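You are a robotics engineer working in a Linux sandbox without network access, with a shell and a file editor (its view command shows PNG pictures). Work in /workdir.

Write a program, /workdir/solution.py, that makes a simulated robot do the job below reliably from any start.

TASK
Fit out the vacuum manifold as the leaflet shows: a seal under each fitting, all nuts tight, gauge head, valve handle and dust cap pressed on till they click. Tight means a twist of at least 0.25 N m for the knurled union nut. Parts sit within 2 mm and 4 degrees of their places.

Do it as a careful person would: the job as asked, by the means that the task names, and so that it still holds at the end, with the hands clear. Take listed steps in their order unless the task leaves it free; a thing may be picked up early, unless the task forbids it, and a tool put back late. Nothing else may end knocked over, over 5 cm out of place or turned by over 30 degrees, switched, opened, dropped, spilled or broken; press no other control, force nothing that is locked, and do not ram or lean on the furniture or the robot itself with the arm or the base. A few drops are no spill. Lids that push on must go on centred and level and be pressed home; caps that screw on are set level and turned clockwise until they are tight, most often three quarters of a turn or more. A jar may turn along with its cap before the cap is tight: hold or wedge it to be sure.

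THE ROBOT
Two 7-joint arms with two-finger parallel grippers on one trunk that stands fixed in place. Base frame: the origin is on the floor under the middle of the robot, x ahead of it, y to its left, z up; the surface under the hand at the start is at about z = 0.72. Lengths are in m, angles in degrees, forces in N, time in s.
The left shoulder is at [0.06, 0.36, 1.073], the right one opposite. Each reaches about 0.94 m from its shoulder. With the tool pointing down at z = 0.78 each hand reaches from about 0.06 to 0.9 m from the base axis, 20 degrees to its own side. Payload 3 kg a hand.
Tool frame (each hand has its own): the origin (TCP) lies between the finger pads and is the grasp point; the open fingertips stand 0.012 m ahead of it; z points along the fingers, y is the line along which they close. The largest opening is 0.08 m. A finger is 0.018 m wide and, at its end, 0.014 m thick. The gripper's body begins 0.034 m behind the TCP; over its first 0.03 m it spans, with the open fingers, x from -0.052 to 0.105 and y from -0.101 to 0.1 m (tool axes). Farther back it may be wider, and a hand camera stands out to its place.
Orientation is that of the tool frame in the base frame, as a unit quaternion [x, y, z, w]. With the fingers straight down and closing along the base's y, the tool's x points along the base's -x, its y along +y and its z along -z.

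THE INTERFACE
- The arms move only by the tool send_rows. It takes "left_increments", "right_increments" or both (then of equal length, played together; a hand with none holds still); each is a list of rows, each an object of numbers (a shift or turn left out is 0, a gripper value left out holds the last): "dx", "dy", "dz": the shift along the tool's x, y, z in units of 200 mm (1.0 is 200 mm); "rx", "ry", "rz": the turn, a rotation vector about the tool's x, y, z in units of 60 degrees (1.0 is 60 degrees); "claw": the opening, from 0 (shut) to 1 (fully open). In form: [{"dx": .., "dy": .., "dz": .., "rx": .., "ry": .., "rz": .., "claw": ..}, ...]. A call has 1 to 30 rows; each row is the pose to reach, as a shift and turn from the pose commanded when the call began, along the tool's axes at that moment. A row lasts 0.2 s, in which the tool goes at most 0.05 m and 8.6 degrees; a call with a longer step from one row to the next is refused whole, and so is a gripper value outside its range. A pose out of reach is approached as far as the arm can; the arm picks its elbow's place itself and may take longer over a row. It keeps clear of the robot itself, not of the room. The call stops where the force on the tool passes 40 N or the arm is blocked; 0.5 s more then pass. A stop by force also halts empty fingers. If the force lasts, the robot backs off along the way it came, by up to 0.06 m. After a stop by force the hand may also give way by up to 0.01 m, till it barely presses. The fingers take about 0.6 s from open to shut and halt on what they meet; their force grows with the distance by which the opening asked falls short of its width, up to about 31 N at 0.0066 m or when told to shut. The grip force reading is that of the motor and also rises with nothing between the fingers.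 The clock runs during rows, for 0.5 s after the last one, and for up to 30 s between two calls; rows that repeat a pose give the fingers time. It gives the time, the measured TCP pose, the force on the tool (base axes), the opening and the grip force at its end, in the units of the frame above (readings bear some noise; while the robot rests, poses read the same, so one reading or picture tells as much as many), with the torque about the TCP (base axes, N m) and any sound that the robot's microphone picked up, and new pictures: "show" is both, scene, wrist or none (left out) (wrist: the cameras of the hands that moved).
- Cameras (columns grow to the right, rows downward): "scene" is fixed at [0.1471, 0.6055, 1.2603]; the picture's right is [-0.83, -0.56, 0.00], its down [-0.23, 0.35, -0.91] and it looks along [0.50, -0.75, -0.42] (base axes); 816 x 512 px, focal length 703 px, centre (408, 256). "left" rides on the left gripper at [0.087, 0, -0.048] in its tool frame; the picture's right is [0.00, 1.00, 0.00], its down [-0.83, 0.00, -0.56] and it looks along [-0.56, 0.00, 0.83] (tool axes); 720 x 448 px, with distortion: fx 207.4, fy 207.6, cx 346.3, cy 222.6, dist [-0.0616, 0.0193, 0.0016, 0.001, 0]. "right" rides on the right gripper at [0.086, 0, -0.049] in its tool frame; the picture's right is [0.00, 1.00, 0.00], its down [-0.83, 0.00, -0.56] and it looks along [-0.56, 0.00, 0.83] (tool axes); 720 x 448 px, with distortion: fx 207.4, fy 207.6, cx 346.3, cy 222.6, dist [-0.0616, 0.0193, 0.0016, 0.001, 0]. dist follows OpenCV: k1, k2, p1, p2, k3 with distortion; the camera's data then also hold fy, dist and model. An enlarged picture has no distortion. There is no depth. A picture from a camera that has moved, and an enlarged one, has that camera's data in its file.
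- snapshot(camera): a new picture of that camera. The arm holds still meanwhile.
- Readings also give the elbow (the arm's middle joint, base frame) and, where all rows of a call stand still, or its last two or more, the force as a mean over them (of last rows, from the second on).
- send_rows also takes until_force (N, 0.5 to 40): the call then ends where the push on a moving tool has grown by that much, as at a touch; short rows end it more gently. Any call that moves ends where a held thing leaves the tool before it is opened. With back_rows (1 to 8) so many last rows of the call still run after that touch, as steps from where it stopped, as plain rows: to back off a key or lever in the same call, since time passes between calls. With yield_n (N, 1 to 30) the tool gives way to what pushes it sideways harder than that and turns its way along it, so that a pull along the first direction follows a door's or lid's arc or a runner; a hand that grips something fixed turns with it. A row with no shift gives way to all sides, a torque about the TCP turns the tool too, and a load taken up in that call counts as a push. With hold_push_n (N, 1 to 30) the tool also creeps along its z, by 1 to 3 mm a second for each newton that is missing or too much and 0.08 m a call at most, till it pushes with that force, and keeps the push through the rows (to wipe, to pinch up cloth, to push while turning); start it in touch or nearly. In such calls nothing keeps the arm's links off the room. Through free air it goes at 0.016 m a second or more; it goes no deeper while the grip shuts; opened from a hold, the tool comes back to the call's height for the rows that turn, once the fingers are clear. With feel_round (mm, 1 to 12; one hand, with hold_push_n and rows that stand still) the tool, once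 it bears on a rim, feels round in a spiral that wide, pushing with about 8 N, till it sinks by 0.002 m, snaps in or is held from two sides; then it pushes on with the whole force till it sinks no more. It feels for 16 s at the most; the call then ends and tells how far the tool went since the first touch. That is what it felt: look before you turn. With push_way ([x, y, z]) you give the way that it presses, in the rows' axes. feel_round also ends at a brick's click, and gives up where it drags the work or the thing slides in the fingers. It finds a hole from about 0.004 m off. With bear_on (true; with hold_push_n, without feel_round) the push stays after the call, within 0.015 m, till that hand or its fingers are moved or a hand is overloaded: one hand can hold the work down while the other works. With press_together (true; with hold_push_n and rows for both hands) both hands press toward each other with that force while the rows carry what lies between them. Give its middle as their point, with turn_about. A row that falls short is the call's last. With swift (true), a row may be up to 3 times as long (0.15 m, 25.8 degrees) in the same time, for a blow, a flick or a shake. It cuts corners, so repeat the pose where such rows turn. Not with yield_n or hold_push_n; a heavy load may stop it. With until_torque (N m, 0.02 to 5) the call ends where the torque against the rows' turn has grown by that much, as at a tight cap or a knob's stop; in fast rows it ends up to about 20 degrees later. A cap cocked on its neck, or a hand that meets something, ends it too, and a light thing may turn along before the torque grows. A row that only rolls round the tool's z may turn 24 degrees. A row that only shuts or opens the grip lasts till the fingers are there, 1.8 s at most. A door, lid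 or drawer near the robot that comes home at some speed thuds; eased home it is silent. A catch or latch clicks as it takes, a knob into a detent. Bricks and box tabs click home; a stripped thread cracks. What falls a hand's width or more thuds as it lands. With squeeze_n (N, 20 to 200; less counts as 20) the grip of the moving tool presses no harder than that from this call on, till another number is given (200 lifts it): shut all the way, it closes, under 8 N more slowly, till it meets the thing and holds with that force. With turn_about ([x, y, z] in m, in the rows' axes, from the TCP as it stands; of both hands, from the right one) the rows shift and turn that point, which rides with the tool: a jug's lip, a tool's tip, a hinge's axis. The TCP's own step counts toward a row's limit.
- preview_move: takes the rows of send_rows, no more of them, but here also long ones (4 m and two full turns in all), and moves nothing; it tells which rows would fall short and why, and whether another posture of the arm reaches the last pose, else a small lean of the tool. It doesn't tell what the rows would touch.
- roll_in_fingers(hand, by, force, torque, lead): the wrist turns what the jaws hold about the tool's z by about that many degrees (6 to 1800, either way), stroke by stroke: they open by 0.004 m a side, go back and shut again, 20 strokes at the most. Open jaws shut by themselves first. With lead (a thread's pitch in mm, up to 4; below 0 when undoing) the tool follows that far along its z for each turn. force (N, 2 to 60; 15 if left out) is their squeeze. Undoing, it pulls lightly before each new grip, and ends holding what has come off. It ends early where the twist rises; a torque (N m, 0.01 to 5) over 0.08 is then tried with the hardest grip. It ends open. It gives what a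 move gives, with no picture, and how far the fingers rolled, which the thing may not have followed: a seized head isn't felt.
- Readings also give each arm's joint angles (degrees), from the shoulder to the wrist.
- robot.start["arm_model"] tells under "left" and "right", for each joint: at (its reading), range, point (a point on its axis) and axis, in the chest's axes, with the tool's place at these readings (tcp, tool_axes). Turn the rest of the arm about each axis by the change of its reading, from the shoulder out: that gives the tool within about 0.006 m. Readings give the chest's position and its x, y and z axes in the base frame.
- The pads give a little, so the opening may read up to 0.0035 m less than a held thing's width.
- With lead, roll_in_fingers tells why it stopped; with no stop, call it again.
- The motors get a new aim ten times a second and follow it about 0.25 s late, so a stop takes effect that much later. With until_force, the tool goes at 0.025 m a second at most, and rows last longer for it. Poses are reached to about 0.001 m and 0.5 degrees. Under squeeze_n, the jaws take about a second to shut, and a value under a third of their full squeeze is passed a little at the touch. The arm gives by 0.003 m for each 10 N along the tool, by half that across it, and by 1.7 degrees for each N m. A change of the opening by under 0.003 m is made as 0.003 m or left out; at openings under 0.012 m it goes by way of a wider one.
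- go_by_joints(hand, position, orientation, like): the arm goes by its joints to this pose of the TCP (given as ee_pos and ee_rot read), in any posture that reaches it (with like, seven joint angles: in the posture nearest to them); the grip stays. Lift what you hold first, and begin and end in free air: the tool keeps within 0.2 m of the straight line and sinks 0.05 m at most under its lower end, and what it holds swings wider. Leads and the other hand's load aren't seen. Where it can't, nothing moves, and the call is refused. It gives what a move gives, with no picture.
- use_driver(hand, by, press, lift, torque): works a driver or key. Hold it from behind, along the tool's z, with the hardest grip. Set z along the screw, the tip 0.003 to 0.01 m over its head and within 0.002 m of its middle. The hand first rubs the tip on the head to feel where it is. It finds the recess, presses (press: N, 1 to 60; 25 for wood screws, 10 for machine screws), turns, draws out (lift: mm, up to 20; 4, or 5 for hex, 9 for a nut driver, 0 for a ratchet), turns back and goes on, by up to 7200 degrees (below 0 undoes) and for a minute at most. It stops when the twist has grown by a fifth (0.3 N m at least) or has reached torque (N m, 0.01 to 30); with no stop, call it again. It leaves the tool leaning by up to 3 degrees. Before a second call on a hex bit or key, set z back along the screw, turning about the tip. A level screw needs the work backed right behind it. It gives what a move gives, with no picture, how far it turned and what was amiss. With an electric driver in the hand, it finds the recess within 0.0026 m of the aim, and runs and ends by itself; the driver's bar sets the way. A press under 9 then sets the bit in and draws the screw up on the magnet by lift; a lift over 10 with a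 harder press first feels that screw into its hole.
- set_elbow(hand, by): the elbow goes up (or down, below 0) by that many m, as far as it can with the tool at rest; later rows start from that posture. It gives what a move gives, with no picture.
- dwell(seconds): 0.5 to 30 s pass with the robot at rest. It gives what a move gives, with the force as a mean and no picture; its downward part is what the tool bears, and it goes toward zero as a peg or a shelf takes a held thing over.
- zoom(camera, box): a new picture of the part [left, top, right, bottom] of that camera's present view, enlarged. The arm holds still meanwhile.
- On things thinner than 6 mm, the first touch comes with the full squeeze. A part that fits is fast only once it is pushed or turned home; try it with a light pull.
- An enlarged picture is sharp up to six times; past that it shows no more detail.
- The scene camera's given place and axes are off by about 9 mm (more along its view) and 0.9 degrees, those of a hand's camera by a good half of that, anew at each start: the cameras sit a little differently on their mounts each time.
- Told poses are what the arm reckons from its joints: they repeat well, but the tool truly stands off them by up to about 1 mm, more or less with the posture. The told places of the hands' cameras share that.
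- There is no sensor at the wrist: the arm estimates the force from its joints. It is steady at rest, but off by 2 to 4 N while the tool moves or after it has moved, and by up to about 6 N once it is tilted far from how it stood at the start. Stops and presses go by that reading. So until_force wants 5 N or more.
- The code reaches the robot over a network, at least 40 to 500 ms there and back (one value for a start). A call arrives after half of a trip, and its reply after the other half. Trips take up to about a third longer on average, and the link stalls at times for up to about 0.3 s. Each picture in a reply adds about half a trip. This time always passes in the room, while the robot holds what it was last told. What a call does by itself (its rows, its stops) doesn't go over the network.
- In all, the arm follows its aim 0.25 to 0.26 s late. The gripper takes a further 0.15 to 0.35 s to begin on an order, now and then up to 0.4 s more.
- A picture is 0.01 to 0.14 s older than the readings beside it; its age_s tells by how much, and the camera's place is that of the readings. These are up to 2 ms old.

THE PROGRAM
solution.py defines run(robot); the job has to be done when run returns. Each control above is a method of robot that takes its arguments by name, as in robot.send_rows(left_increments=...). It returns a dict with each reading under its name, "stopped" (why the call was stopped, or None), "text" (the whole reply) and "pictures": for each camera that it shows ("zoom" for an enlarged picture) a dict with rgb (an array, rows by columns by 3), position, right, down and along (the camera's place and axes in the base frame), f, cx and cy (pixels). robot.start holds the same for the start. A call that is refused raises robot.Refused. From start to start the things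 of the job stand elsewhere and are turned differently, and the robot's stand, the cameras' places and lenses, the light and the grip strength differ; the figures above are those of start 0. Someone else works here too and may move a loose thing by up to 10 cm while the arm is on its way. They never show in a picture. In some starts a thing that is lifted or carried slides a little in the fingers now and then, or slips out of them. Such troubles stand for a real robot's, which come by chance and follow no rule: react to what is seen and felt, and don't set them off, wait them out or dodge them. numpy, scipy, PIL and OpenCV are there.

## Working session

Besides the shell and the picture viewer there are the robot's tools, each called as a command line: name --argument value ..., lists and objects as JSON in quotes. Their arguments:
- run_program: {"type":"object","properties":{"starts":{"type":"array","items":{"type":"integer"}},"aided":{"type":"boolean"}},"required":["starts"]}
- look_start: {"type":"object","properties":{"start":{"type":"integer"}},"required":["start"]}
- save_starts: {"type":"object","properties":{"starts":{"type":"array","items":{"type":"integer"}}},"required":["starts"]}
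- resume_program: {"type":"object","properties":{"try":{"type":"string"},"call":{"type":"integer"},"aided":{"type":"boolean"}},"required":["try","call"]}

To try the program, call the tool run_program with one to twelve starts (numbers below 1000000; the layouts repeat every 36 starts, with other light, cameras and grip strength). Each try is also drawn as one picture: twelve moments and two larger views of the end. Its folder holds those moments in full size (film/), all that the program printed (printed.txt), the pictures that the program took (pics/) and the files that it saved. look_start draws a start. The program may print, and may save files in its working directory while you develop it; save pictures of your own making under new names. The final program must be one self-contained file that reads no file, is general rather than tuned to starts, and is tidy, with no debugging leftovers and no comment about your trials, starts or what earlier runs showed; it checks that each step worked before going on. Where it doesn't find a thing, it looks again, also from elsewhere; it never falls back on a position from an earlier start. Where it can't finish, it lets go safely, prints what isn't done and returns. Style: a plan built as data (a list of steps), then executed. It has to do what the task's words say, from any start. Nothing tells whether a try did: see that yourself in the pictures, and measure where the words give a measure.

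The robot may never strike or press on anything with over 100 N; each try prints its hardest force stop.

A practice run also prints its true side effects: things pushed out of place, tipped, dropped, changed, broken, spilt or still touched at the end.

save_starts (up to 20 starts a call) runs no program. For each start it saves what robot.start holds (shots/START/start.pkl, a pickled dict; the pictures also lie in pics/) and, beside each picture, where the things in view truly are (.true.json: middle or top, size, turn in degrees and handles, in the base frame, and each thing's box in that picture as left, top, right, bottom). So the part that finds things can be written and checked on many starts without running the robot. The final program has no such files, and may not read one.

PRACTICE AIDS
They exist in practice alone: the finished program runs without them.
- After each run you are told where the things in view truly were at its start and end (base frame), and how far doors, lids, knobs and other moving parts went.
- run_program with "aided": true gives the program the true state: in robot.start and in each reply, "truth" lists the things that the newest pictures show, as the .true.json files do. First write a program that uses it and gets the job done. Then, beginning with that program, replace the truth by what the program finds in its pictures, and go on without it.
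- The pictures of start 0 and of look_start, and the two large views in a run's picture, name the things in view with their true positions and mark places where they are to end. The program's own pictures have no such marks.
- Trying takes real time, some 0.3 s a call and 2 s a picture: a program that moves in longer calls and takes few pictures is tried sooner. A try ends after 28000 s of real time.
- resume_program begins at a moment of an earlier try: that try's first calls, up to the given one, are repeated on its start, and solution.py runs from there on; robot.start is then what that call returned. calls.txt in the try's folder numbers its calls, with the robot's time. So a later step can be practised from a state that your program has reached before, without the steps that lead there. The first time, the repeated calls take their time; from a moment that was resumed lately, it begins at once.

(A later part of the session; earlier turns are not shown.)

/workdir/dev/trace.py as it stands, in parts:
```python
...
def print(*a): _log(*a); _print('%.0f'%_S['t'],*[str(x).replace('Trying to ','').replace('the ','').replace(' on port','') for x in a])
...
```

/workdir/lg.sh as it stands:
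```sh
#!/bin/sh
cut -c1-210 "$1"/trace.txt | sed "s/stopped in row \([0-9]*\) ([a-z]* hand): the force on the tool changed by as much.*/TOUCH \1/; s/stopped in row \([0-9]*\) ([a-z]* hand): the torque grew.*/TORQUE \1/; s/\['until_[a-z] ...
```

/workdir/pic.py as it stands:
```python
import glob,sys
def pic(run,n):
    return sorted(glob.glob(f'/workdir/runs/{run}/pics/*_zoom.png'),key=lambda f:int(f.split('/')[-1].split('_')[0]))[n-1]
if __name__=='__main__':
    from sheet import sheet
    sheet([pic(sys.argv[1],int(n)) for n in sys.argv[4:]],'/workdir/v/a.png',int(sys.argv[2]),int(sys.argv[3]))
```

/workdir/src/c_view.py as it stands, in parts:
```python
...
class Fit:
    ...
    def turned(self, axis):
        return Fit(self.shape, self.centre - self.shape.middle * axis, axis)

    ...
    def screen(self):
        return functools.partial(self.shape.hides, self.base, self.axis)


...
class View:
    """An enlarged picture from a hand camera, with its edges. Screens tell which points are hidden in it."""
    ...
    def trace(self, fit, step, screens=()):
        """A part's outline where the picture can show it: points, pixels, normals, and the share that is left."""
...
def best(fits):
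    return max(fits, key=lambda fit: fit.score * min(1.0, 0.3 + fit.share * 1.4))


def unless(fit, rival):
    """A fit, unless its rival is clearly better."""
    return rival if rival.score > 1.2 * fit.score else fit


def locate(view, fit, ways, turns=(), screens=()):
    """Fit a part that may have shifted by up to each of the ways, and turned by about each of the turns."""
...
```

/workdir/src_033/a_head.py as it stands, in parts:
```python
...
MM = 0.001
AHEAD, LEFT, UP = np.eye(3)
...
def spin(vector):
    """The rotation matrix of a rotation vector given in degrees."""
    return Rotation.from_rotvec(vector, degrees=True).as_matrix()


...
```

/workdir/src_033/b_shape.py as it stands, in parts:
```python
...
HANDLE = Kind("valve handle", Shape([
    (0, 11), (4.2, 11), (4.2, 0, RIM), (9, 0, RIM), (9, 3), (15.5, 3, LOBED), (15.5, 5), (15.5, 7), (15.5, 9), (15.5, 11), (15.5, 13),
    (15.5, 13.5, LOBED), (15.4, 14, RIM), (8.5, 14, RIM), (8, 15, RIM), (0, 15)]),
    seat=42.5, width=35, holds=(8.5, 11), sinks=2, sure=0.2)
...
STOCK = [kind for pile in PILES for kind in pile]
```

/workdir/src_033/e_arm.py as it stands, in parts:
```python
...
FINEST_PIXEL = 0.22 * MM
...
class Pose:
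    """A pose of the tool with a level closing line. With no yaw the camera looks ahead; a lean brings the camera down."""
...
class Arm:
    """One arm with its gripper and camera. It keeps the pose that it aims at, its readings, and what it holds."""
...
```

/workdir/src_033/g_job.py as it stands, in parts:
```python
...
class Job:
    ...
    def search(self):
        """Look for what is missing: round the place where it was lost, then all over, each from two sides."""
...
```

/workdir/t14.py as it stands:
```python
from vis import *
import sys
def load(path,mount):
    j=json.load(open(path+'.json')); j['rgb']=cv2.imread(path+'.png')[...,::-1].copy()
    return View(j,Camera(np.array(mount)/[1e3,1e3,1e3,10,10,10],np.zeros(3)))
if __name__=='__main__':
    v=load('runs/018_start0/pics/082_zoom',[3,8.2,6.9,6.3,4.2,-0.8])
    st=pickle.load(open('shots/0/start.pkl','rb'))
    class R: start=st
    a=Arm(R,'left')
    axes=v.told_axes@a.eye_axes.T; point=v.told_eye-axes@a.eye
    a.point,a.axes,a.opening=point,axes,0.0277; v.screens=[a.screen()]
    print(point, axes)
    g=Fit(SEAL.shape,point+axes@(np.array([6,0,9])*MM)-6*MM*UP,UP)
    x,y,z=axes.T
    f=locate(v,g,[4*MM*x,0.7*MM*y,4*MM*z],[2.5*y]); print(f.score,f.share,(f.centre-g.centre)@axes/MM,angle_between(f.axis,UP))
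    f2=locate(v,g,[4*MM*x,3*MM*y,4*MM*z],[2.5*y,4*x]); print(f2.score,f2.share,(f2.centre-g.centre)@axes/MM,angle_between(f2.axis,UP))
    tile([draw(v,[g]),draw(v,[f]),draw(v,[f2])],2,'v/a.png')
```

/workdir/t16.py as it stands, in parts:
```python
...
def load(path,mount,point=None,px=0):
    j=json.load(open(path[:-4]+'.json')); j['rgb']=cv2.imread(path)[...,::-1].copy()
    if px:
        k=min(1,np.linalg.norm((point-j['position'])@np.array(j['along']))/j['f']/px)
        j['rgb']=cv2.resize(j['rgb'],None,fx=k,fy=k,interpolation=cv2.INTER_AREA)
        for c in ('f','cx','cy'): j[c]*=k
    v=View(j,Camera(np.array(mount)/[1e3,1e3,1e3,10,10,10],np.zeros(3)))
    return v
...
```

```bash
cd /workdir && ./lg.sh runs/034_start96 | grep -v 'preview:\|set_elbow\|joints\|wound\|recheck' | awk '$1>270 && $1<800' | cut -c1-200 | head -130
```

```text
 272.9 send r n1 z 734.7 yaw 0 e [0.3 0.3 -0.2] f [-0.1 -0.6 1.1] tz 0.01 w 28.2 
 282.3 load #33 0.31 sh 0.87 moved [-4. -0.3 2.7] turn -0.4 err [5.4 1.3 -3. ] tilt 5
 282.3 pile #34 0.56 sh 0.75 [0.4 -0.2 0. ] seat z 809.4
 291.6 send r n5 z 809.8 yaw 0 e [0.3 -0.2 4.4] f [-0.5 -0.3 8.5] tz 0.02 w 28.2 
 293.5 send r n1 z 809.9 yaw 0 e [0.3 -0.2 4.5] f [-1.1 -1. 1.2] tz 0.02 w 40.0 
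 294.7 confirm #35 0.62 sh 1.00 [-1.4 1. 2.5] tilt 11.4 err [1.6 3. -0.5] tilt 12
 294.7 Trying to set the seal on port PUMP: the seal sits askew on port PUMP.
 294.7 STEP set the seal on port PUMP call 136
 299.4 carry seal [773.5 -284.6 794.7] ax [0.2 -0.1 1. ] r y-21 l-10 c0.5 > r y0 l1 c0.1 held [0. 0. 9.] call 140
 303.4 inspect #37 ['0.48', '0.69'] (([773. , -284.6, 794.7]), 12) err [1.2 2.9 -0.4] tilt 12
 307.4 send r n1 z 809.2 yaw -21 e [-0.1 -1.2 -0.2] f [-1. -3.4 1.5] tz -0.04 w 31.0 
 308.7 send r n2 z 809.2 yaw -21 e [-0.1 -1.2 -8.2] f [6.5 -3. -13.7] tz -0.02 w 31.0 
 310.1 send r n2 z 814.6 yaw -21 e [-1.4 1.3 -12.7] f [-0.8 2.2 0. ] tz 0.06 w 28.8 stopped in row 2 (right hand): the force on the tool passed its limit at 41 N (the readings are from afte 
 310.1 Trying to set the seal on port PUMP: the right arm was stopped on its way.
 311.8 send r n4 z 871.0 yaw -21 e [0.6 -1.4 -3.6] f [1.1 0.7 -1. ] tz 0.00 w 28.8 
 316.3 send r n16 z 755.8 yaw -10 e [-0. -1.4 -4. ] f [1.1 -1. 1.8] tz 0.17 w 28.8 
 319.7 send r n16 z 734.8 yaw -10 e [-0.1 -1.4 6. ] f [0.6 -0.4 -0.1] tz -0.09 w 28.8 TOUCH 13
 321.3 send r n1 z 735.1 yaw -10 e [0.2 0.1 0.3] f [0.5 -0.4 1.3] tz -0.02 w 40.0 
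 322.5 STEP set the seal on port PUMP call 152
 327.7 carry seal [643.3 -189.9 720. ] ax [0. 0. 1.] r y30 l0 c0.1 > r y-10 l-0 c0.0 held [0. 0. 9.] call 156
 332.5 inspect #39 ['0.69', '0.70'] (([643.6, -189.3, 719.6]), 0) err [0.6 2.7 -0.4] tilt 0
 336.4 send r n1 z 734.2 yaw 30 e [0.1 -0.4 -0.4] f [-0.1 -0.1 2.5] tz -0.09 w 28.2 
 345.9 load #40 0.60 sh 0.89 moved [0.7 1.2 -0.4] turn 0.8 err [0.6 2.2 0. ] tilt 0
 345.9 pile #41 0.57 sh 0.74 [0.3 -0.1 0. ] seat z 806.2
 354.8 send r n5 z 809.1 yaw -10 e [0.4 0.5 6.9] f [-0.2 -0.6 2.8] tz 0.02 w 28.2 TOUCH 5
 356.4 send r n1 z 809.0 yaw -10 e [-1. -0.5 -0.1] f [0.6 0. 1.9] tz -0.06 w 40.3 
 357.6 confirm #42 0.69 sh 1.00 [0.1 -0.3 -0.3] tilt 0.2 err [1.1 2.7 -0.3] tilt 0
 357.6 STEP set the seal on port SPARE call 176
 362.5 carry seal [480. -260. 720.] ax [0. 0. 1.] r y0 l0 c0.0 > r y0 l-0 c0.0 held [0. 0. 9.] call 179
 367.3 inspect #44 ['0.70', '0.71'] (([480.8, -260.3, 719.5]), 0) err [1.8 1.7 -0.5] tilt 0
 371.3 send r n1 z 734.6 yaw 0 e [0.7 0.1 0.1] f [0.2 -0.2 1. ] tz -0.05 w 28.2 
 381.3 load #45 0.52 sh 0.88 moved [0.6 0.8 -0.8] turn 1.2 err [1.5 2.6 0.2] tilt 1
 381.3 pile #46 0.59 sh 0.71 [0.5 -0.1 0. ] seat z 806.3
 390.2 send r n5 z 809.1 yaw 0 e [0.3 -0.2 6.8] f [1. 1.1 -0.3] tz -0.11 w 28.2 TOUCH 5
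 391.7 send r n1 z 809.0 yaw 0 e [0. 0. -0.1] f [0.8 1.7 -0.1] tz -0.10 w 40.3 
 392.9 confirm #47 0.71 sh 1.00 [0.3 -0.4 -0.2] tilt 0.2 err [1.4 2.6 -0.2] tilt 0
 392.9 STEP set the sensor tube on port GAUGE call 199
 398.0 carry sensor tube [855.9 -215.8 720. ] ax [0. 0. 1.] r y10 l5 c0.9 > r y0 l5 c0.2 held [-2.5 0. 12. ] call 203
 405.3 inspect #49 ['0.62', '0.63'] (([856.1, -215.1, 720. ]), 0) err [1.1 2.9 0. ] tilt 0
 412.5 send r n1 z 758.7 yaw 10 e [-0.2 -0.4 -0.1] f [-0.6 -1.8 1. ] tz 0.02 w 18.2 
 418.2 load #50 0.57 sh 0.87 moved [0.2 1.3 -0.4] turn 0.0 err [1.3 2.3 0.4] tilt 0
 418.2 pile #51 0.48 sh 0.89 [-0.3 0.1 0. ] seat z 838.3
 427.3 send r n5 z 838.5 yaw 0 e [0.9 0.1 4.2] f [-0.3 -0.5 6.3] tz -0.06 w 18.2 
 429.2 send r n1 z 838.5 yaw 0 e [0.9 -0. 4.2] f [1.9 -0.2 0.1] tz -0.06 w 29.1 
 430.5 confirm #52 0.69 sh 0.89 [1.2 0.1 -0.5] tilt 0.8 err [1. 2.1 -0.5] tilt 0
 430.5 STEP set the vent valve on port VENT call 223
 436.8 carry vent valve [827.1 -459.4 720. ] ax [0. 0. 1.] r y-10 l0 c0.0 > r y0 l-0 c0.0 held [0. 0. 2.] call 227
 441.0 inspect #54 ['0.66', '0.66'] (([827.9, -459. , 719.8]), 0) err [1.9 2. -0.2] tilt 0
 446.0 send r n1 z 746.1 yaw -10 e [0.5 -0. 0.3] f [-0.7 -2.2 1. ] tz -0.06 w 18.6 
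 455.6 load #55 0.65 sh 0.75 moved [-0.1 1.3 -0. ] turn 0.0 err [1.1 2.8 0.2] tilt 0
 455.6 pile #56 0.44 sh 0.86 [-0.1 -0.3 0. ] seat z 826.2
 464.7 send r n5 z 826.3 yaw 0 e [1. -0.1 4.1] f [-0.5 -1.5 7. ] tz -0.04 w 18.6 
 466.5 send r n1 z 826.2 yaw 0 e [1. -0.1 4. ] f [-1.2 -1.1 2.7] tz -0.07 w 28.5 
 467.8 confirm #57 0.72 sh 0.79 [1.1 -0.4 -0.5] tilt 0.6 err [1. 2.5 -0.5] tilt 0
 467.8 STEP set the hose barb on port PUMP call 246
 473.3 carry hose barb [840.9 28.4 720. ] ax [0. 0. 1.] r y10 l36 c1.8 > r y0 l36 c1.4 held [-4.7 0. -0.5] call 250
 480.6 inspect #59 ['0.60', '0.61'] (([841.5, 29.2, 720.4]), 0) err [0.5 2.2 0.4] tilt 0
 487.4 send r n1 z 743.8 yaw 10 e [0.2 0.2 -0.4] f [-0.9 -2.7 0.8] tz 0.08 w 18.2 
 490.2 send r n4 z 836.5 yaw 10 e [-0.5 0.8 -2.1] f [1.2 -1. 1.8] tz 0.02 w 0.0 stopped in row 4 (right hand): the held thing left the tool; the commanded pose is now the measured one 
 490.2 Trying to set the hose barb on port PUMP: the hose barb slipped out of the right hand.
 491.8 send r n1 z 836.9 yaw 10 e [0. -0.1 0.4] f [0.8 -0.5 2.1] tz -0.09 w 9.9 
 491.8 STEP set the hose barb on port PUMP call 258
 495.3 recognised ['plainly'] [('hose barb', ([824.8, -0.8, 736.5]), ([-0.5, -0.8, -0.2]), '0.54', 'err [0.4 2.4 -0.9] tilt 101')]
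 495.3 searched; missing pic 60
 505.1 carry hose barb [824.8 -0.8 736.5] ax [-0.5 -0.8 -0.2] NONE call 262
 505.1 clutch r y40 l10 c14.4 open 50 skew 19
 510.9 inspect #62 ['0.53', '0.60'] (([825.1, -0.5, 736.7]), 101) err [0.7 2.7 -0.7] tilt 101
 516.4 send r n1 z 740.1 yaw 40 e [-0.4 0. -0.1] f [0.9 -0.2 1. ] tz -0.10 w 17.9 
 528.0 send r n16 z 739.6 yaw 0 e [0.3 0.6 5.7] f [1.2 -1.2 0.7] tz -0.14 w 17.9 TOUCH 16
 529.5 send r n1 z 739.6 yaw 0 e [0. 0. 0.] f [1.3 -1.2 0.4] tz -0.15 w 49.9 
 530.8 fished hose barb True
 530.8 STEP set the hose barb on port PUMP call 273
 535.9 recognised ['plainly'] [('hose barb', ([561.6, -44.5, 736.5]), ([-1. , 0. , -0.2]), '0.48', 'err [0.2 2. -0.9] tilt 101')]
 535.9 searched; missing pic 63
 542.4 carry hose barb [561.6 -44.5 736.5] ax [-1. 0. -0.2] r y-1 l28 c1.2 > ASIDE r y0 l-60 c8.3 held [4.7 0. 3.7] call 279
 548.0 inspect #65 ['0.42', '0.56'] (([562.5, -43.9, 736.1]), 100) err [0.9 2.4 -0.8] tilt 101
 554.0 send r n1 z 736.7 yaw -1 e [0.3 0.6 -0. ] f [-2.3 0.1 0.5] tz -0.09 w 17.9 
 561.6 send r n17 z 824.5 yaw -0 e [-0.6 -0.3 51.9] f [1.8 1. -0.8] tz 0.01 w 0.0 stopped in row 10 (right hand): the held thing left the tool; the commanded pose is now the measured one 
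 561.6 Trying to set the hose barb on port PUMP: the hose barb slipped out of the right hand.
 563.2 send r n1 z 824.7 yaw -0 e [0. 0.2 0.2] f [2.7 2.4 -0.3] tz 0.16 w 9.9 
 563.2 STEP set the hose barb on port PUMP call 289
 567.7 recognised ['plainly'] 
 578.4 recognised ['plainly'] [('hose barb', ([381.9, -15.5, 736.5]), ([1. , -0.2, -0.2]), '0.63', 'err [1. 2.2 -0.9] tilt 101')]
 578.4 searched; missing pic 67
 588.0 carry hose barb [381.9 -15.5 736.5] ax [1. -0.2 -0.2] r y171 l28 c1.5 > ASIDE r y-10 l-60 c8.3 held [4.7 0. 3.7] call 297
 596.6 inspect #69 ['0.43', '0.56'] (([380.7, -16.2, 736.6]), 100) err [-0.1 1.5 -0.3] tilt 101
 602.9 send r n1 z 736.7 yaw 171 e [-0.5 -0.2 -0.5] f [3.2 1. 2.7] tz -0.05 w 17.9 
 619.6 send r n16 z 746.1 yaw -10 e [1.1 -0. 4.5] f [3.6 1.1 0.7] tz 0.07 w 17.9 TOUCH 16
 621.0 send r n1 z 746.2 yaw -10 e [-1.2 0.4 0.1] f [2.8 2.3 0.3] tz 0.11 w 28.8 
 622.2 STEP set the hose barb on port PUMP call 310
 627.2 carry hose barb [460. -70. 720.] ax [0. 0. 1.] r y20 l0 c0.1 > r y-10 l-0 c0.0 held [0. 0. -5.] call 314
 631.5 inspect #71 ['0.68', '0.69'] (([464.8, -69.5, 719.5]), 0) err [0.8 2.5 -0.5] tilt 0
 631.5 Trying to set the hose barb on port PUMP: the hose barb lies otherwise than it seemed.
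 631.5 STEP set the hose barb on port PUMP call 316
 636.5 carry hose barb [464.8 -69.5 719.5] ax [0. 0. 1.] r y50 l0 c0.1 > r y20 l-0 c0.1 held [0. 0. -5.] call 320
 641.3 inspect #73 ['0.66', '0.67'] (([464.6, -69.3, 719.6]), 0) err [0.6 2.7 -0.4] tilt 0
 646.7 send r n1 z 741.8 yaw 50 e [0. 0. 0.2] f [0. -1.8 0.8] tz -0.02 w 18.2 
 651.4 send r n16 z 844.3 yaw 39 e [-143.1 134.2 2.3] f [-0.5 -2.1 1.3] tz -0.13 w 0.0 stopped in row 5 (right hand): the held thing left the tool; the commanded pose is now the measured one HEARD t
 651.4 Trying to set the hose barb on port PUMP: the hose barb slipped out of the right hand.
 653.0 send r n1 z 844.1 yaw 39 e [-0.1 0. -0.2] f [-0.2 -1.2 2. ] tz -0.14 w 9.9 
 653.0 STEP set the hose barb on port PUMP call 328
 655.8 recognised ['plainly'] [('hose barb', ([601.6, -170.5, 736.5]), ([0.8, -0.6, -0.2]), '0.62', 'err [0.4 2.5 -0.9] tilt 101')]
 655.8 searched; missing pic 74
 661.2 carry hose barb [601.6 -170.5 736.5] ax [0.8 -0.6 -0.2] r y145 l28 c1.7 > ASIDE r y-30 l-60 c11.3 held [1.7 0. 6.7] call 333
 668.9 inspect #76 ['0.42', '0.54'] (([601.2, -170.3, 736.4]), 100) err [-0. 2.5 -0.5] tilt 101
 673.6 send r n1 z 738.5 yaw 145 e [-0.1 0.3 0.2] f [0.9 -0.9 0.6] tz 0.00 w 17.9 
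 688.9 send r n16 z 751.0 yaw -30 e [-0.4 0.4 5.3] f [4.6 1.4 -0.7] tz 0.20 w 17.9 TOUCH 16
 690.5 send r n1 z 751.0 yaw -30 e [0. 0. 0.] f [4.4 1.7 -1.4] tz 0.20 w 28.8 
 691.8 STEP set the hose barb on port PUMP call 344
 698.5 carry hose barb [465. -315. 720.] ax [0. 0. 1.] r y-10 l0 c0.1 > r y-10 l-0 c0.1 held [0. 0. -5.] call 349
 702.7 inspect #78 ['0.68', '0.69'] (([474. , -319.2, 719.5]), 0) err [1. 1.8 -0.5] tilt 0
 702.7 Trying to set the hose barb on port PUMP: the hose barb lies otherwise than it seemed.
 702.7 STEP set the hose barb on port PUMP call 351
 707.9 carry hose barb [474. -319.2 719.5] ax [0. 0. 1.] r y0 l0 c0.0 > r y0 l-0 c0.0 held [-3. 0. -5.] call 355
 712.1 inspect #80 ['0.66', '0.67'] (([473.7, -319. , 719.7]), 0) err [0.7 2. -0.3] tilt 0
 720.0 send r n1 z 741.5 yaw 0 e [-0.2 0.4 -0.2] f [0.3 -1.3 1. ] tz -0.03 w 18.2 
 722.8 send r n5 z 841.6 yaw -0 e [-0.2 -0.3 -10.3] f [1.2 -0.1 -0.1] tz -0.17 w 0.0 stopped in row 4 (right hand): the held thing left the tool; the commanded pose is now the measured one 
 722.8 Trying to set the hose barb on port PUMP: the hose barb slipped out of the right hand.
 724.4 send r n1 z 841.7 yaw -0 e [-0.3 0. 0.1] f [0.8 -0.7 -1.1] tz -0.14 w 9.9 
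 724.4 STEP set the hose barb on port PUMP call 364
 728.5 recognised ['plainly'] [('hose barb', ([475.8, -296.6, 736.5]), ([0. , 1. , -0.2]), '0.54', 'err [1. 0.8 -0.9] tilt 101')]
 728.5 searched; missing pic 81
 739.7 carry hose barb [475.8 -296.6 736.5] ax [0. 1. -0.2] l y-93 l28 c1.9 > ASIDE l y50 l-60 c14.8 held [4.7 0. 6.7] call 372
 748.2 inspect #83 ['0.46', '0.54'] (([475.9, -298.2, 736.2]), 101) err [1.1 -0.7 -1.2] tilt 101
 752.9 send l n1 z 738.8 yaw -93 e [0.3 -0. -0.2] f [1.8 -0.8 1.2] tz 0.01 w 17.9 
 768.3 send l n16 z 748.8 yaw 50 e [0.9 0.3 5.7] f [-1. -1.2 0.4] tz 0.12 w 17.9 TOUCH 16
 770.0 send l n1 z 748.7 yaw 50 e [0. 0. -0.1] f [-1.3 -1.1 0. ] tz 0.12 w 28.8 
 771.2 STEP set the hose barb on port PUMP call 384
 781.3 send l n33 z 1052.8 yaw 0 e [-2.4 -1.4 2.8] f [-0.5 -4.3 2.3] tz 0.06 w 28.8 
 786.3 recognised ['plainly'] [('hose barb', ([472.7, -302.1, 720. ]), ([0., 0., 1.]), '0.62', 'err [0.7 1.9 0. ] tilt 0')]
```

```bash
cd /workdir && diff -r src src_033 | grep -c '^[<>]'; grep -h "slipped out" runs/03[124]*/trace.txt | sed 's/.*: the \(.*\) slipped.*/\1/' | sort | uniq -c; echo; grep -h " carry " runs/03[124]*/trace.txt | grep -v NONE | sed 's/.* carry \([a-z ]*\) \[.*/\1/' | sort | uniq -c; echo; grep "  load #" runs/03[1-4]*/trace.txt | awk '$5<0.42' | cut -c1-150 | awk '{split($0,a,"err"); print}' | grep -v "tilt [012]$" | head -30; grep -B6 "askew" runs/03[1-4]*/trace.txt | grep "load #\|askew" | cut -c1-170; python3 pic.py 034_start96 3 460 33 35 40
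```

```text
21
      1 blanking stub
      1 dust cap
      1 gauge head
     10 hose barb
      4 seal
      2 sensor tube
     10 union nut
      1 valve handle

     38 blanking stub
     42 dust cap
     36 gauge head
     59 hose barb
    168 seal
     52 sensor tube
    164 union nut
     37 valve handle
     36 vent valve

runs/031_start71/trace.txt: 231.5   load #33 0.38 sh 0.90 moved [ 3.   0.5 -2. ] turn -0.5 err [-2.1  1.1  1.9] tilt 3
runs/031_start71/trace.txt: 298.8   load #42 0.36 sh 0.92 moved [-2.2 -0.2  1.1] turn 1.2 err [ 2.2  0.5 -1.8] tilt 3
runs/031_start73/trace.txt: 525.3   load #70 0.41 sh 0.87 moved [0.2 0.5 0.1] turn 2.7 err [ 1.2 -0.4 -0.3] tilt 4
runs/034_start101/trace.txt: 164.6   load #25 0.35 sh 0.89 moved [-1.2  0.6  0.5] turn 2.5 err [ 1.3  0.8 -2.3] tilt 4
runs/034_start96/trace.txt: 246.6   load #28 0.37 sh 0.88 moved [ 1.3  0.6 -1.4] turn 0.5 err [0.1 1.8 1. ] tilt 3
runs/034_start96/trace.txt: 282.3   load #33 0.31 sh 0.87 moved [-4.  -0.3  2.7] turn -0.4 err [ 5.4  1.3 -3. ] tilt 5
runs/032_start77/trace.txt- 239.6   load #35 0.59 sh 0.89 moved [0.9 0.4 0. ] turn 1.0 err [0.5 0.6 0.5] tilt 0
runs/032_start77/trace.txt: 247.1 Trying to set the seal on port SPARE: the seal sits askew on port SPARE.
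runs/034_start101/trace.txt- 164.6   load #25 0.35 sh 0.89 moved [-1.2  0.6  0.5] turn 2.5 err [ 1.3  0.8 -2.3] tilt 4
runs/034_start101/trace.txt: 174.2 Trying to set the seal on port VENT: the seal sits askew on port VENT.
runs/034_start96/trace.txt- 282.3   load #33 0.31 sh 0.87 moved [-4.  -0.3  2.7] turn -0.4 err [ 5.4  1.3 -3. ] tilt 5
runs/034_start96/trace.txt: 294.7 Trying to set the seal on port PUMP: the seal sits askew on port PUMP.
```

View /workdir/v/a.png

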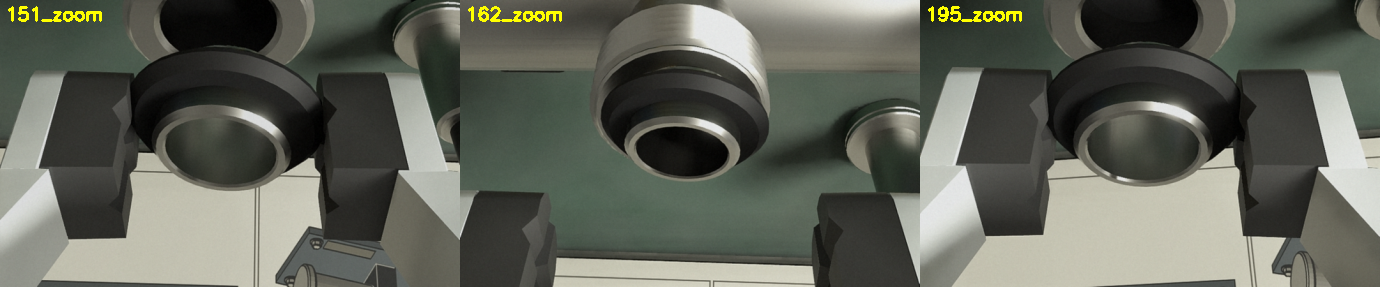

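```bash
cd /workdir && cat > t36.py <<'E'
# in-hand fit with roll
from t18 import *
import re,glob
st=pickle.load(open('shots/0/start.pkl','rb'))
class R: start=st
KN={k.name:k for k in STOCK}
def old(view,guess,x,y,z,kind):
    fit = locate(view, guess, [4 * MM * x, 0.7 * MM * y, 4 * MM * z], [2.5 * y])
    for turn in (0, -12, 12, -24, 24):
        if fit.score < 1.3 * kind.sure:
            fit = best([fit, locate(view, guess.turned(spin(turn * y) @ guess.axis), [12 * MM * x, MM * y, 12 * MM * z], [4 * y])])
    return fit
def new(view,guess,x,y,z,kind):
    fit = unless(*(locate(view, guess, [4 * MM * x, 0.7 * MM * y, 4 * MM * z], turns) for turns in ([2.5 * y], [2.5 * y, 4 * x])))
    for turn in (0, -12, 12, -24, 24):
        if fit.score < 1.3 * kind.sure:
            fit = best([fit, locate(view, guess.turned(spin(turn * y) @ guess.axis), [12 * MM * x, MM * y, 12 * MM * z], [4 * y, 4 * x])])
    return fit
for run in sys.argv[1:]:
    L=open(f'runs/{run}/trace.txt').read().split('\n')
    l=[x for x in L if ' survey [' in x][0]
    ms=[np.array([float(v) for v in s.split('])')[0].split(',')]) for s in l.split('array([')[1:]]
    c=None
    for ln in L:
        m=re.search(r' carry ([a-z ]+) \[.*ax \[\s*0\.\s+0\.\s+1\.\] ([lr]) y\S+ l(\S+) c.* held \[([^\]]*)\]',ln)
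        if ' carry ' in ln: c=m
        m=re.search(r'load #(\d+) ([\d.]+) .* err \[([^\]]*)\] tilt (\d+)',ln)
        if m and c:
            kind=KN[c.group(1)]; side=c.group(2)=='l'; a=Arm(R,'left' if side else 'right'); v=load(pic(run,int(m.group(1)))[:-4],ms[side])
            axes=v.told_axes@a.eye_axes.T; point=v.told_eye-axes@a.eye
            a.point,a.axes,a.opening=point,axes,(kind.width-1)*MM; v.screens=[a.screen()]
            ax=axes@(UP@Pose(UP,0,float(c.group(3))).axes); cen=point+axes@(np.array([float(q) for q in c.group(4).split()])*MM)
            g=Fit(kind.shape,cen-kind.shape.middle*ax,ax); t=time.time()
            f0=old(v,g,*axes.T,kind); t1=time.time(); f1=new(v,g,*axes.T,kind); err=np.array([float(q) for q in m.group(3).split()])
            d=(f1.centre-f0.centre)/MM
            if np.linalg.norm(d)>0.3 or f0.score<0.42 and kind is not HANDLE: print(run,m.group(1),kind.name,'logged',m.group(2),'tilt',m.group(4),'old %.2f'%f0.score,err,'new %.2f'%f1.score,(err+d).round(1),'roll %.1f'%np.degrees(f1.axis@axes[:,1]),'%.1fs %.1fs'%(t1-t,time.time()-t1),flush=True)
            c=None
E
R=$(ls runs | grep '^03[124]'); (python3 t36.py $(echo "$R" | awk 'NR%2') > r1.txt 2>&1 & python3 t36.py $(echo "$R" | awk 'NR%2==0') > r2.txt 2>&1; wait); cat r1.txt r2.txt | cut -c1-170 | head -70
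```

```text
031_start29 38 seal logged 0.51 tilt 1 old 0.38 [-1.2  1.3 -1. ] new 0.44 [-1.2  1.2 -1. ] roll 0.6 0.5s 0.5s
031_start43 28 seal logged 0.43 tilt 2 old 0.33 [-0.1 -1.   0.9] new 0.33 [-0.1 -1.   0.9] roll -0.0 0.4s 1.0s
031_start43 38 seal logged 0.52 tilt 1 old 0.36 [ 0.3 -0.9  0.2] new 0.47 [ 0.2 -1.   0.2] roll 1.0 0.4s 0.2s
031_start43 114 dust cap logged 0.72 tilt 0 old 0.42 [-0.3 -0.6 -0.5] new 0.42 [-0.3 -0.6 -0.5] roll -0.0 0.0s 0.1s
031_start57 35 seal logged 0.49 tilt 0 old 0.39 [ 1.5 -0.8 -0. ] new 0.48 [ 1.8 -0.7 -0.2] roll -0.9 0.1s 0.2s
031_start69 25 seal logged 0.51 tilt 1 old 0.41 [-2.   0.  -0.1] new 0.41 [-2.   0.  -0.1] roll -0.0 0.1s 0.3s
031_start69 38 seal logged 0.54 tilt 0 old 0.41 [-0.7 -0.   0.4] new 0.41 [-0.7  0.   0.4] roll -0.0 0.1s 0.3s
031_start69 99 dust cap logged 0.57 tilt 1 old 0.44 [-1.2 -0.4 -0.3] new 0.62 [-0.4 -0.1 -0.8] roll -1.0 0.0s 0.1s
031_start72 20 seal logged 0.60 tilt 1 old 0.42 [-0.4 -1.2 -0.1] new 0.42 [-0.4 -1.2 -0.1] roll -0.0 0.1s 0.3s
031_start72 27 seal logged 0.56 tilt 1 old 0.41 [ 0.6 -0.8 -0.6] new 0.41 [ 0.6 -0.8 -0.6] roll -0.0 0.1s 0.3s
031_start72 39 seal logged 0.57 tilt 0 old 0.41 [-0.5 -0.8 -0.3] new 0.41 [-0.5 -0.8 -0.3] roll -0.0 0.1s 0.3s
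031_start72 84 union nut logged 0.56 tilt 0 old 0.44 [ 3.  -0.2 -0.1] new 0.69 [-1.1 -1.3  0.3] roll 0.6 0.1s 0.1s
031_start74 20 seal logged 0.53 tilt 1 old 0.40 [-1.5  0.6  0.4] new 0.49 [-1.4  0.5  0.3] roll 0.9 0.1s 0.2s
031_start74 30 seal logged 0.56 tilt 0 old 0.41 [-0.9 -0.2  0.1] new 0.41 [-0.9 -0.2  0.1] roll -0.0 0.1s 0.2s
032_start81 20 seal logged 0.58 tilt 0 old 0.41 [ 0.1 -0.  -0.9] new 0.41 [ 0.1  0.  -0.9] roll -0.0 0.1s 0.3s
032_start81 30 seal logged 0.48 tilt 1 old 0.31 [-0.9  0.3 -0.3] new 0.41 [-0.9  0.3 -0.3] roll -0.9 0.5s 0.3s
032_start81 35 seal logged 0.53 tilt 1 old 0.38 [-0.1  1.3 -0.6] new 0.38 [-0.1  1.3 -0.6] roll -0.2 0.5s 1.1s
032_start81 100 dust cap logged 0.57 tilt 1 old 0.39 [-1.5  0.1 -0.1] new 0.56 [-0.6  0.5 -0.6] roll -1.2 0.2s 0.1s
032_start83 27 seal logged 0.49 tilt 0 old 0.39 [ 0.1  1.3 -0.4] new 0.39 [ 0.1  1.3 -0.4] roll -0.0 0.1s 0.2s
032_start83 37 seal logged 0.44 tilt 1 old 0.39 [ 1.8  1.  -1.7] new 0.44 [ 1.8  1.1 -1.7] roll -0.8 0.4s 0.5s
032_start83 96 dust cap logged 0.62 tilt 2 old 0.40 [-1.6  1.2  0.6] new 0.40 [-1.6  1.2  0.6] roll -0.0 0.0s 0.1s
032_start85 25 seal logged 0.52 tilt 1 old 0.42 [-0.9 -1.8 -0.4] new 0.42 [-0.9 -1.8 -0.4] roll 0.1 0.2s 0.4s
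032_start85 144 union nut logged 0.60 tilt 0 old 0.42 [-0.8 -1.9 -0.1] new 0.42 [-0.8 -1.9 -0.1] roll -0.0 0.0s 0.2s
032_start85 155 valve handle logged 0.42 tilt 1 old 0.33 [-0.4 -2.2  0.5] new 0.40 [-0.2 -1.9  0.3] roll -0.6 0.4s 1.0s
032_start87 28 seal logged 0.53 tilt 1 old 0.39 [ 0.4 -0.8 -0.2] new 0.48 [ 0.4 -0.9 -0.3] roll 0.7 0.2s 0.4s
032_start87 35 seal logged 0.52 tilt 1 old 0.37 [ 0.5 -0.7 -0.1] new 0.44 [ 0.6 -0.8 -0.2] roll 0.7 0.5s 0.3s
032_start87 123 dust cap logged 0.75 tilt 0 old 0.42 [ 0.4 -0.8  0.2] new 0.42 [ 0.4 -0.8  0.2] roll -0.0 0.0s 0.2s
034_start100 58 blanking stub logged 0.51 tilt 1 old 0.40 [-0.9  1.6  0.3] new 0.40 [-0.9  1.6  0.3] roll 0.1 0.1s 0.3s
034_start90 20 seal logged 0.42 tilt 1 old 0.34 [ 2.  -0.  -0.1] new 0.44 [ 2.  -0.1 -0.1] roll 0.9 0.5s 0.3s
034_start92 25 seal logged 0.40 tilt 2 old 0.30 [ 0.5 -0.9 -0. ] new 0.42 [ 0.5 -0.8 -0. ] roll -1.2 0.5s 0.3s
034_start94 25 seal logged 0.42 tilt 2 old 0.30 [-1.4  0.   1.3] new 0.47 [-3.  -0.5  2.5] roll 3.0 0.5s 0.2s
034_start96 28 seal logged 0.37 tilt 3 old 0.31 [0.1 1.8 1. ] new 0.50 [-1.5  2.5  2.6] roll -3.5 0.5s 0.2s
034_start96 33 seal logged 0.31 tilt 5 old 0.25 [ 5.4  1.3 -3. ] new 0.36 [ 5.7  2.5 -2.5] roll -5.1 0.5s 1.2s
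034_start96 45 seal logged 0.52 tilt 1 old 0.36 [1.5 2.6 0.2] new 0.47 [1.4 2.7 0.2] roll -0.9 0.4s 0.2s
034_start98 26 seal logged 0.50 tilt 1 old 0.40 [ 1.5 -0.9 -0.4] new 0.50 [ 1.3 -1.  -0.3] roll 0.9 0.1s 0.2s
034_start98 47 seal logged 0.54 tilt 1 old 0.41 [ 1.7 -1.1 -0.1] new 0.53 [ 1.7 -1.2 -0.2] roll 0.8 0.1s 0.2s
031_start42 25 seal logged 0.49 tilt 1 old 0.42 [-0.9 -0.4  0.2] new 0.42 [-0.9 -0.4  0.2] roll -0.0 0.1s 0.2s
031_start46 114 dust cap logged 0.63 tilt 0 old 0.40 [ 0.6 -1.4  0.2] new 0.40 [ 0.6 -1.4  0.2] roll -0.0 0.0s 0.1s
031_start68 20 seal logged 0.52 tilt 1 old 0.40 [1.2 0.7 0.3] new 0.53 [1.2 0.6 0.2] roll -1.0 0.1s 0.3s
031_start68 25 seal logged 0.57 tilt 1 old 0.34 [1.1 0.7 0.2] new 0.44 [0.9 0.7 0.2] roll 0.8 0.4s 0.3s
031_start71 20 seal logged 0.56 tilt 1 old 0.39 [-0.6  0.7 -0. ] new 0.40 [-0.6  0.7  0. ] roll 0.4 0.6s 0.6s
031_start71 28 seal logged 0.53 tilt 0 old 0.35 [-0.4  1.2  0.4] new 0.45 [-0.4  1.3  0.4] roll -0.8 0.5s 0.3s
031_start71 33 seal logged 0.38 tilt 3 old 0.23 [-2.1  1.1  1.9] new 0.44 [-3.5  1.6  3.1] roll -3.6 0.6s 0.4s
031_start71 37 seal logged 0.55 tilt 0 old 0.36 [0.3 1.4 0.1] new 0.37 [0.3 1.4 0.1] roll -0.4 0.5s 1.2s
031_start71 42 seal logged 0.36 tilt 3 old 0.23 [ 2.2  0.5 -1.8] new 0.47 [ 0.8  1.4 -1. ] roll -3.8 0.5s 0.3s
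031_start73 22 seal logged 0.40 tilt 0 old 0.41 [2.1 0.  0.1] new 0.41 [2.1 0.  0.1] roll -0.0 0.1s 0.3s
031_start73 27 seal logged 0.59 tilt 0 old 0.42 [1.3 0.2 0.2] new 0.42 [1.3 0.2 0.2] roll -0.0 0.1s 0.2s
031_start75 20 seal logged 0.55 tilt 0 old 0.40 [-0.6 -0.3  0.4] new 0.40 [-0.6 -0.3  0.4] roll -0.0 0.1s 0.2s
031_start75 27 seal logged 0.47 tilt 1 old 0.34 [-0.9 -0.8  0.6] new 0.42 [-1.  -0.7  0.6] roll -1.0 0.4s 0.3s
031_start75 32 seal logged 0.53 tilt 0 old 0.39 [-1.1 -0.2  0.1] new 0.39 [-1.1 -0.2  0.1] roll -0.0 0.1s 0.2s
032_start77 20 seal logged 0.57 tilt 0 old 0.41 [1.9 0.  0.3] new 0.44 [1.9 0.  0.3] roll -0.4 0.1s 0.5s
032_start77 25 seal logged 0.52 tilt 0 old 0.33 [ 1.8  0.4 -0.5] new 0.40 [ 1.7  0.4 -0.5] roll -0.8 0.5s 0.5s
032_start77 30 seal logged 0.58 tilt 0 old 0.41 [ 0.4  0.3 -0.1] new 0.41 [ 0.4  0.3 -0.1] roll -0.0 0.1s 0.2s
032_start79 20 seal logged 0.50 tilt 0 old 0.37 [-0.8  1.  -0.2] new 0.37 [-0.8  1.  -0.2] roll -0.0 0.4s 1.1s
032_start79 30 seal logged 0.52 tilt 1 old 0.38 [-0.7  0.7 -0.4] new 0.47 [-0.6  0.8 -0.5] roll -0.9 0.4s 0.2s
032_start82 25 seal logged 0.58 tilt 0 old 0.42 [ 0.3 -0.7  0.1] new 0.42 [ 0.3 -0.7  0.1] roll -0.0 0.1s 0.3s
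032_start82 35 seal logged 0.58 tilt 1 old 0.40 [-0.5 -0.4 -0.1] new 0.40 [-0.5 -0.4 -0.1] roll -0.0 0.1s 0.3s
032_start84 25 seal logged 0.48 tilt 1 old 0.40 [ 0.9 -0.3  0.1] new 0.49 [ 0.9 -0.2  0. ] roll -0.8 0.1s 0.2s
032_start84 30 seal logged 0.50 tilt 1 old 0.38 [1.6 0.6 0.1] new 0.38 [1.6 0.6 0.1] roll -0.0 0.5s 1.2s
032_start89 25 seal logged 0.55 tilt 1 old 0.41 [-0.7 -0.5 -0.4] new 0.41 [-0.7 -0.5 -0.4] roll -0.0 0.1s 0.3s
032_start89 30 seal logged 0.50 tilt 2 old 0.32 [-0.5 -0.3 -0.5] new 0.45 [-0.  -0.5 -0.8] roll 1.1 0.5s 0.3s
032_start89 35 seal logged 0.47 tilt 1 old 0.29 [-1.1 -0.9 -0.1] new 0.36 [-0.9 -0.8 -0.2] roll -0.7 0.6s 1.4s
032_start89 125 valve handle logged 0.31 tilt 2 old 0.23 [-0.1 -0.1 -1.6] new 0.22 [-2.2 -2.  -0.4] roll -0.0 1.3s 3.2s
034_start101 25 seal logged 0.35 tilt 4 old 0.23 [ 1.3  0.8 -2.3] new 0.43 [ 0.7  1.7 -1.4] roll -4.1 0.5s 0.3s
034_start101 40 seal logged 0.44 tilt 1 old 0.34 [-0.8  1.7 -1.1] new 0.42 [-0.8  1.8 -1.1] roll -0.9 0.6s 0.2s
034_start91 22 seal logged 0.51 tilt 1 old 0.40 [-0.6 -1.6 -0.4] new 0.40 [-0.6 -1.6 -0.4] roll -0.0 0.1s 0.2s
034_start91 27 seal logged 0.51 tilt 1 old 0.42 [-1.2 -1.5 -0.1] new 0.42 [-1.2 -1.5 -0.1] roll -0.0 0.1s 0.2s
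034_start91 37 seal logged 0.49 tilt 1 old 0.38 [-1.1 -0.9 -0. ] new 0.44 [-1.3 -1.   0. ] roll 0.8 0.5s 0.5s
034_start93 21 seal logged 0.49 tilt 1 old 0.32 [ 0.3  0.2 -0.3] new 0.44 [ 1.3  0.4 -0.5] roll -1.3 0.5s 0.3s
034_start93 31 seal logged 0.53 tilt 0 old 0.41 [-0.7  0.8  0.5] new 0.41 [-0.7  0.8  0.5] roll -0.0 0.1s 0.3s
```

```bash
cd /workdir && python3 - <<'E'
s=open('t36.py').read()
s=s.replace("g=Fit(kind.shape,cen-kind.shape.middle*ax,ax); t=time.time()","""g=Fit(kind.shape,cen-kind.shape.middle*ax,ax)
            pa=pic(run,int(m.group(1)))[:-4]; jj=json.load(open(pa+'.json')); jj['rgb']=cv2.imread(pa+'.png')[...,::-1].copy()
            v=View(jj,v.camera,v.screens,min(1.0,np.linalg.norm(cen-v.told_eye)/jj['f']/FINEST_PIXEL)); t=time.time()""")
s=s.replace("if np.linalg.norm(d)>0.3 or f0.score<0.42 and kind is not HANDLE:","if np.linalg.norm(d)>0.5 or int(m.group(4))>2:")
open('t36.py','w').write(s)
E
R=$(ls runs | grep '^03[124]'); (python3 t36.py $(echo "$R" | awk 'NR%2') > r1.txt 2>&1 & python3 t36.py $(echo "$R" | awk 'NR%2==0') > r2.txt 2>&1; wait); cat r1.txt r2.txt | cut -c1-170 | head -40
```

```text
031_start69 99 dust cap logged 0.57 tilt 1 old 0.58 [-1.2 -0.4 -0.3] new 0.73 [-0.6 -0.2 -0.6] roll -1.1 0.0s 0.0s
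032_start83 96 dust cap logged 0.62 tilt 2 old 0.47 [-1.6  1.2  0.6] new 0.72 [-0.8  0.9  0.2] roll 1.6 0.0s 0.0s
034_start94 25 seal logged 0.42 tilt 2 old 0.39 [-1.4  0.   1.3] new 0.57 [-0.9 -0.4  0.6] roll 2.9 0.0s 0.1s
034_start96 28 seal logged 0.37 tilt 3 old 0.39 [0.1 1.8 1. ] new 0.57 [-3.   2.5  3.4] roll -3.5 0.1s 0.1s
034_start96 33 seal logged 0.31 tilt 5 old 0.33 [ 5.4  1.3 -3. ] new 0.57 [2.1 2.4 0. ] roll -5.7 0.3s 0.1s
031_start71 33 seal logged 0.38 tilt 3 old 0.38 [-2.1  1.1  1.9] new 0.59 [-3.6  1.8  3.2] roll -3.4 0.3s 0.1s
031_start71 42 seal logged 0.36 tilt 3 old 0.36 [ 2.2  0.5 -1.8] new 0.59 [-0.4  1.3  0.1] roll -3.7 0.3s 0.1s
032_start89 30 seal logged 0.50 tilt 2 old 0.48 [-0.5 -0.3 -0.5] new 0.57 [-0.  -0.5 -0.9] roll 1.2 0.0s 0.1s
032_start89 125 valve handle logged 0.31 tilt 2 old 0.29 [-0.1 -0.1 -1.6] new 0.35 [ 0.3 -0.5 -1.9] roll 2.9 0.1s 0.2s
034_start101 25 seal logged 0.35 tilt 4 old 0.34 [ 1.3  0.8 -2.3] new 0.54 [-0.3  1.6 -0.8] roll -4.1 0.3s 0.1s
034_start95 30 seal logged 0.42 tilt 4 old 0.41 [ 0.9 -0.  -1.5] new 0.59 [-0.5 -0.6 -0. ] roll 3.8 0.0s 0.1s
```

```bash
cd /workdir && sed -i "s/print(run,m.group(1),kind.name,/print(run,m.group(1),kind.name,ln.split('moved')[1].split('turn')[0],((f0.centre-g.centre)@axes\/MM).round(1),((f1.centre-g.centre)@axes\/MM).round(1),/" t36.py && python3 t36.py 034_start96 031_start71 034_start101 034_start95 034_start94 | cut -c1-200
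```

```text
034_start96 28 seal  [ 1.3  0.6 -1.4]  [-1.5 -0.5  1.1] [ 1.6  0.3 -1.3] logged 0.37 tilt 3 old 0.39 [0.1 1.8 1. ] new 0.57 [-3.   2.5  3.4] roll -3.5 0.1s 0.1s
034_start96 33 seal  [-4.  -0.3  2.7]  [-1.4 -0.9  1.8] [ 1.9  0.2 -1.2] logged 0.31 tilt 5 old 0.33 [ 5.4  1.3 -3. ] new 0.57 [2.1 2.4 0. ] roll -5.7 0.3s 0.1s
031_start71 33 seal  [ 3.   0.5 -2. ]  [-1.3 -1.1 -0.1] [ 0.2 -0.5 -1.4] logged 0.38 tilt 3 old 0.38 [-2.1  1.1  1.9] new 0.59 [-3.6  1.8  3.2] roll -3.4 0.3s 0.1s
031_start71 42 seal  [-2.2 -0.2  1.1]  [-2.3 -1.2  0.5] [ 0.3 -0.4 -1.5] logged 0.36 tilt 3 old 0.36 [ 2.2  0.5 -1.8] new 0.59 [-0.4  1.3  0.1] roll -3.7 0.3s 0.1s
034_start101 25 seal  [-1.2  0.6  0.5]  [ 1.1 -0.6  1. ] [ 2.6  0.2 -0.5] logged 0.35 tilt 4 old 0.34 [ 1.3  0.8 -2.3] new 0.54 [-0.3  1.6 -0.8] roll -4.1 0.3s 0.1s
034_start95 30 seal  [-0.7 -0.6  0.6]  [-1.   0.5  0.1] [ 0.4 -0.  -1.4] logged 0.42 tilt 4 old 0.41 [ 0.9 -0.  -1.5] new 0.59 [-0.5 -0.6 -0. ] roll 3.8 0.0s 0.1s
034_start94 25 seal  [ 1.3 -0.4 -1.8]  [ 1.6  0.5 -1.8] [ 1.1  0.1 -1.1] logged 0.42 tilt 2 old 0.39 [-1.4  0.   1.3] new 0.57 [-0.9 -0.4  0.6] roll 2.9 0.0s 0.1s
```

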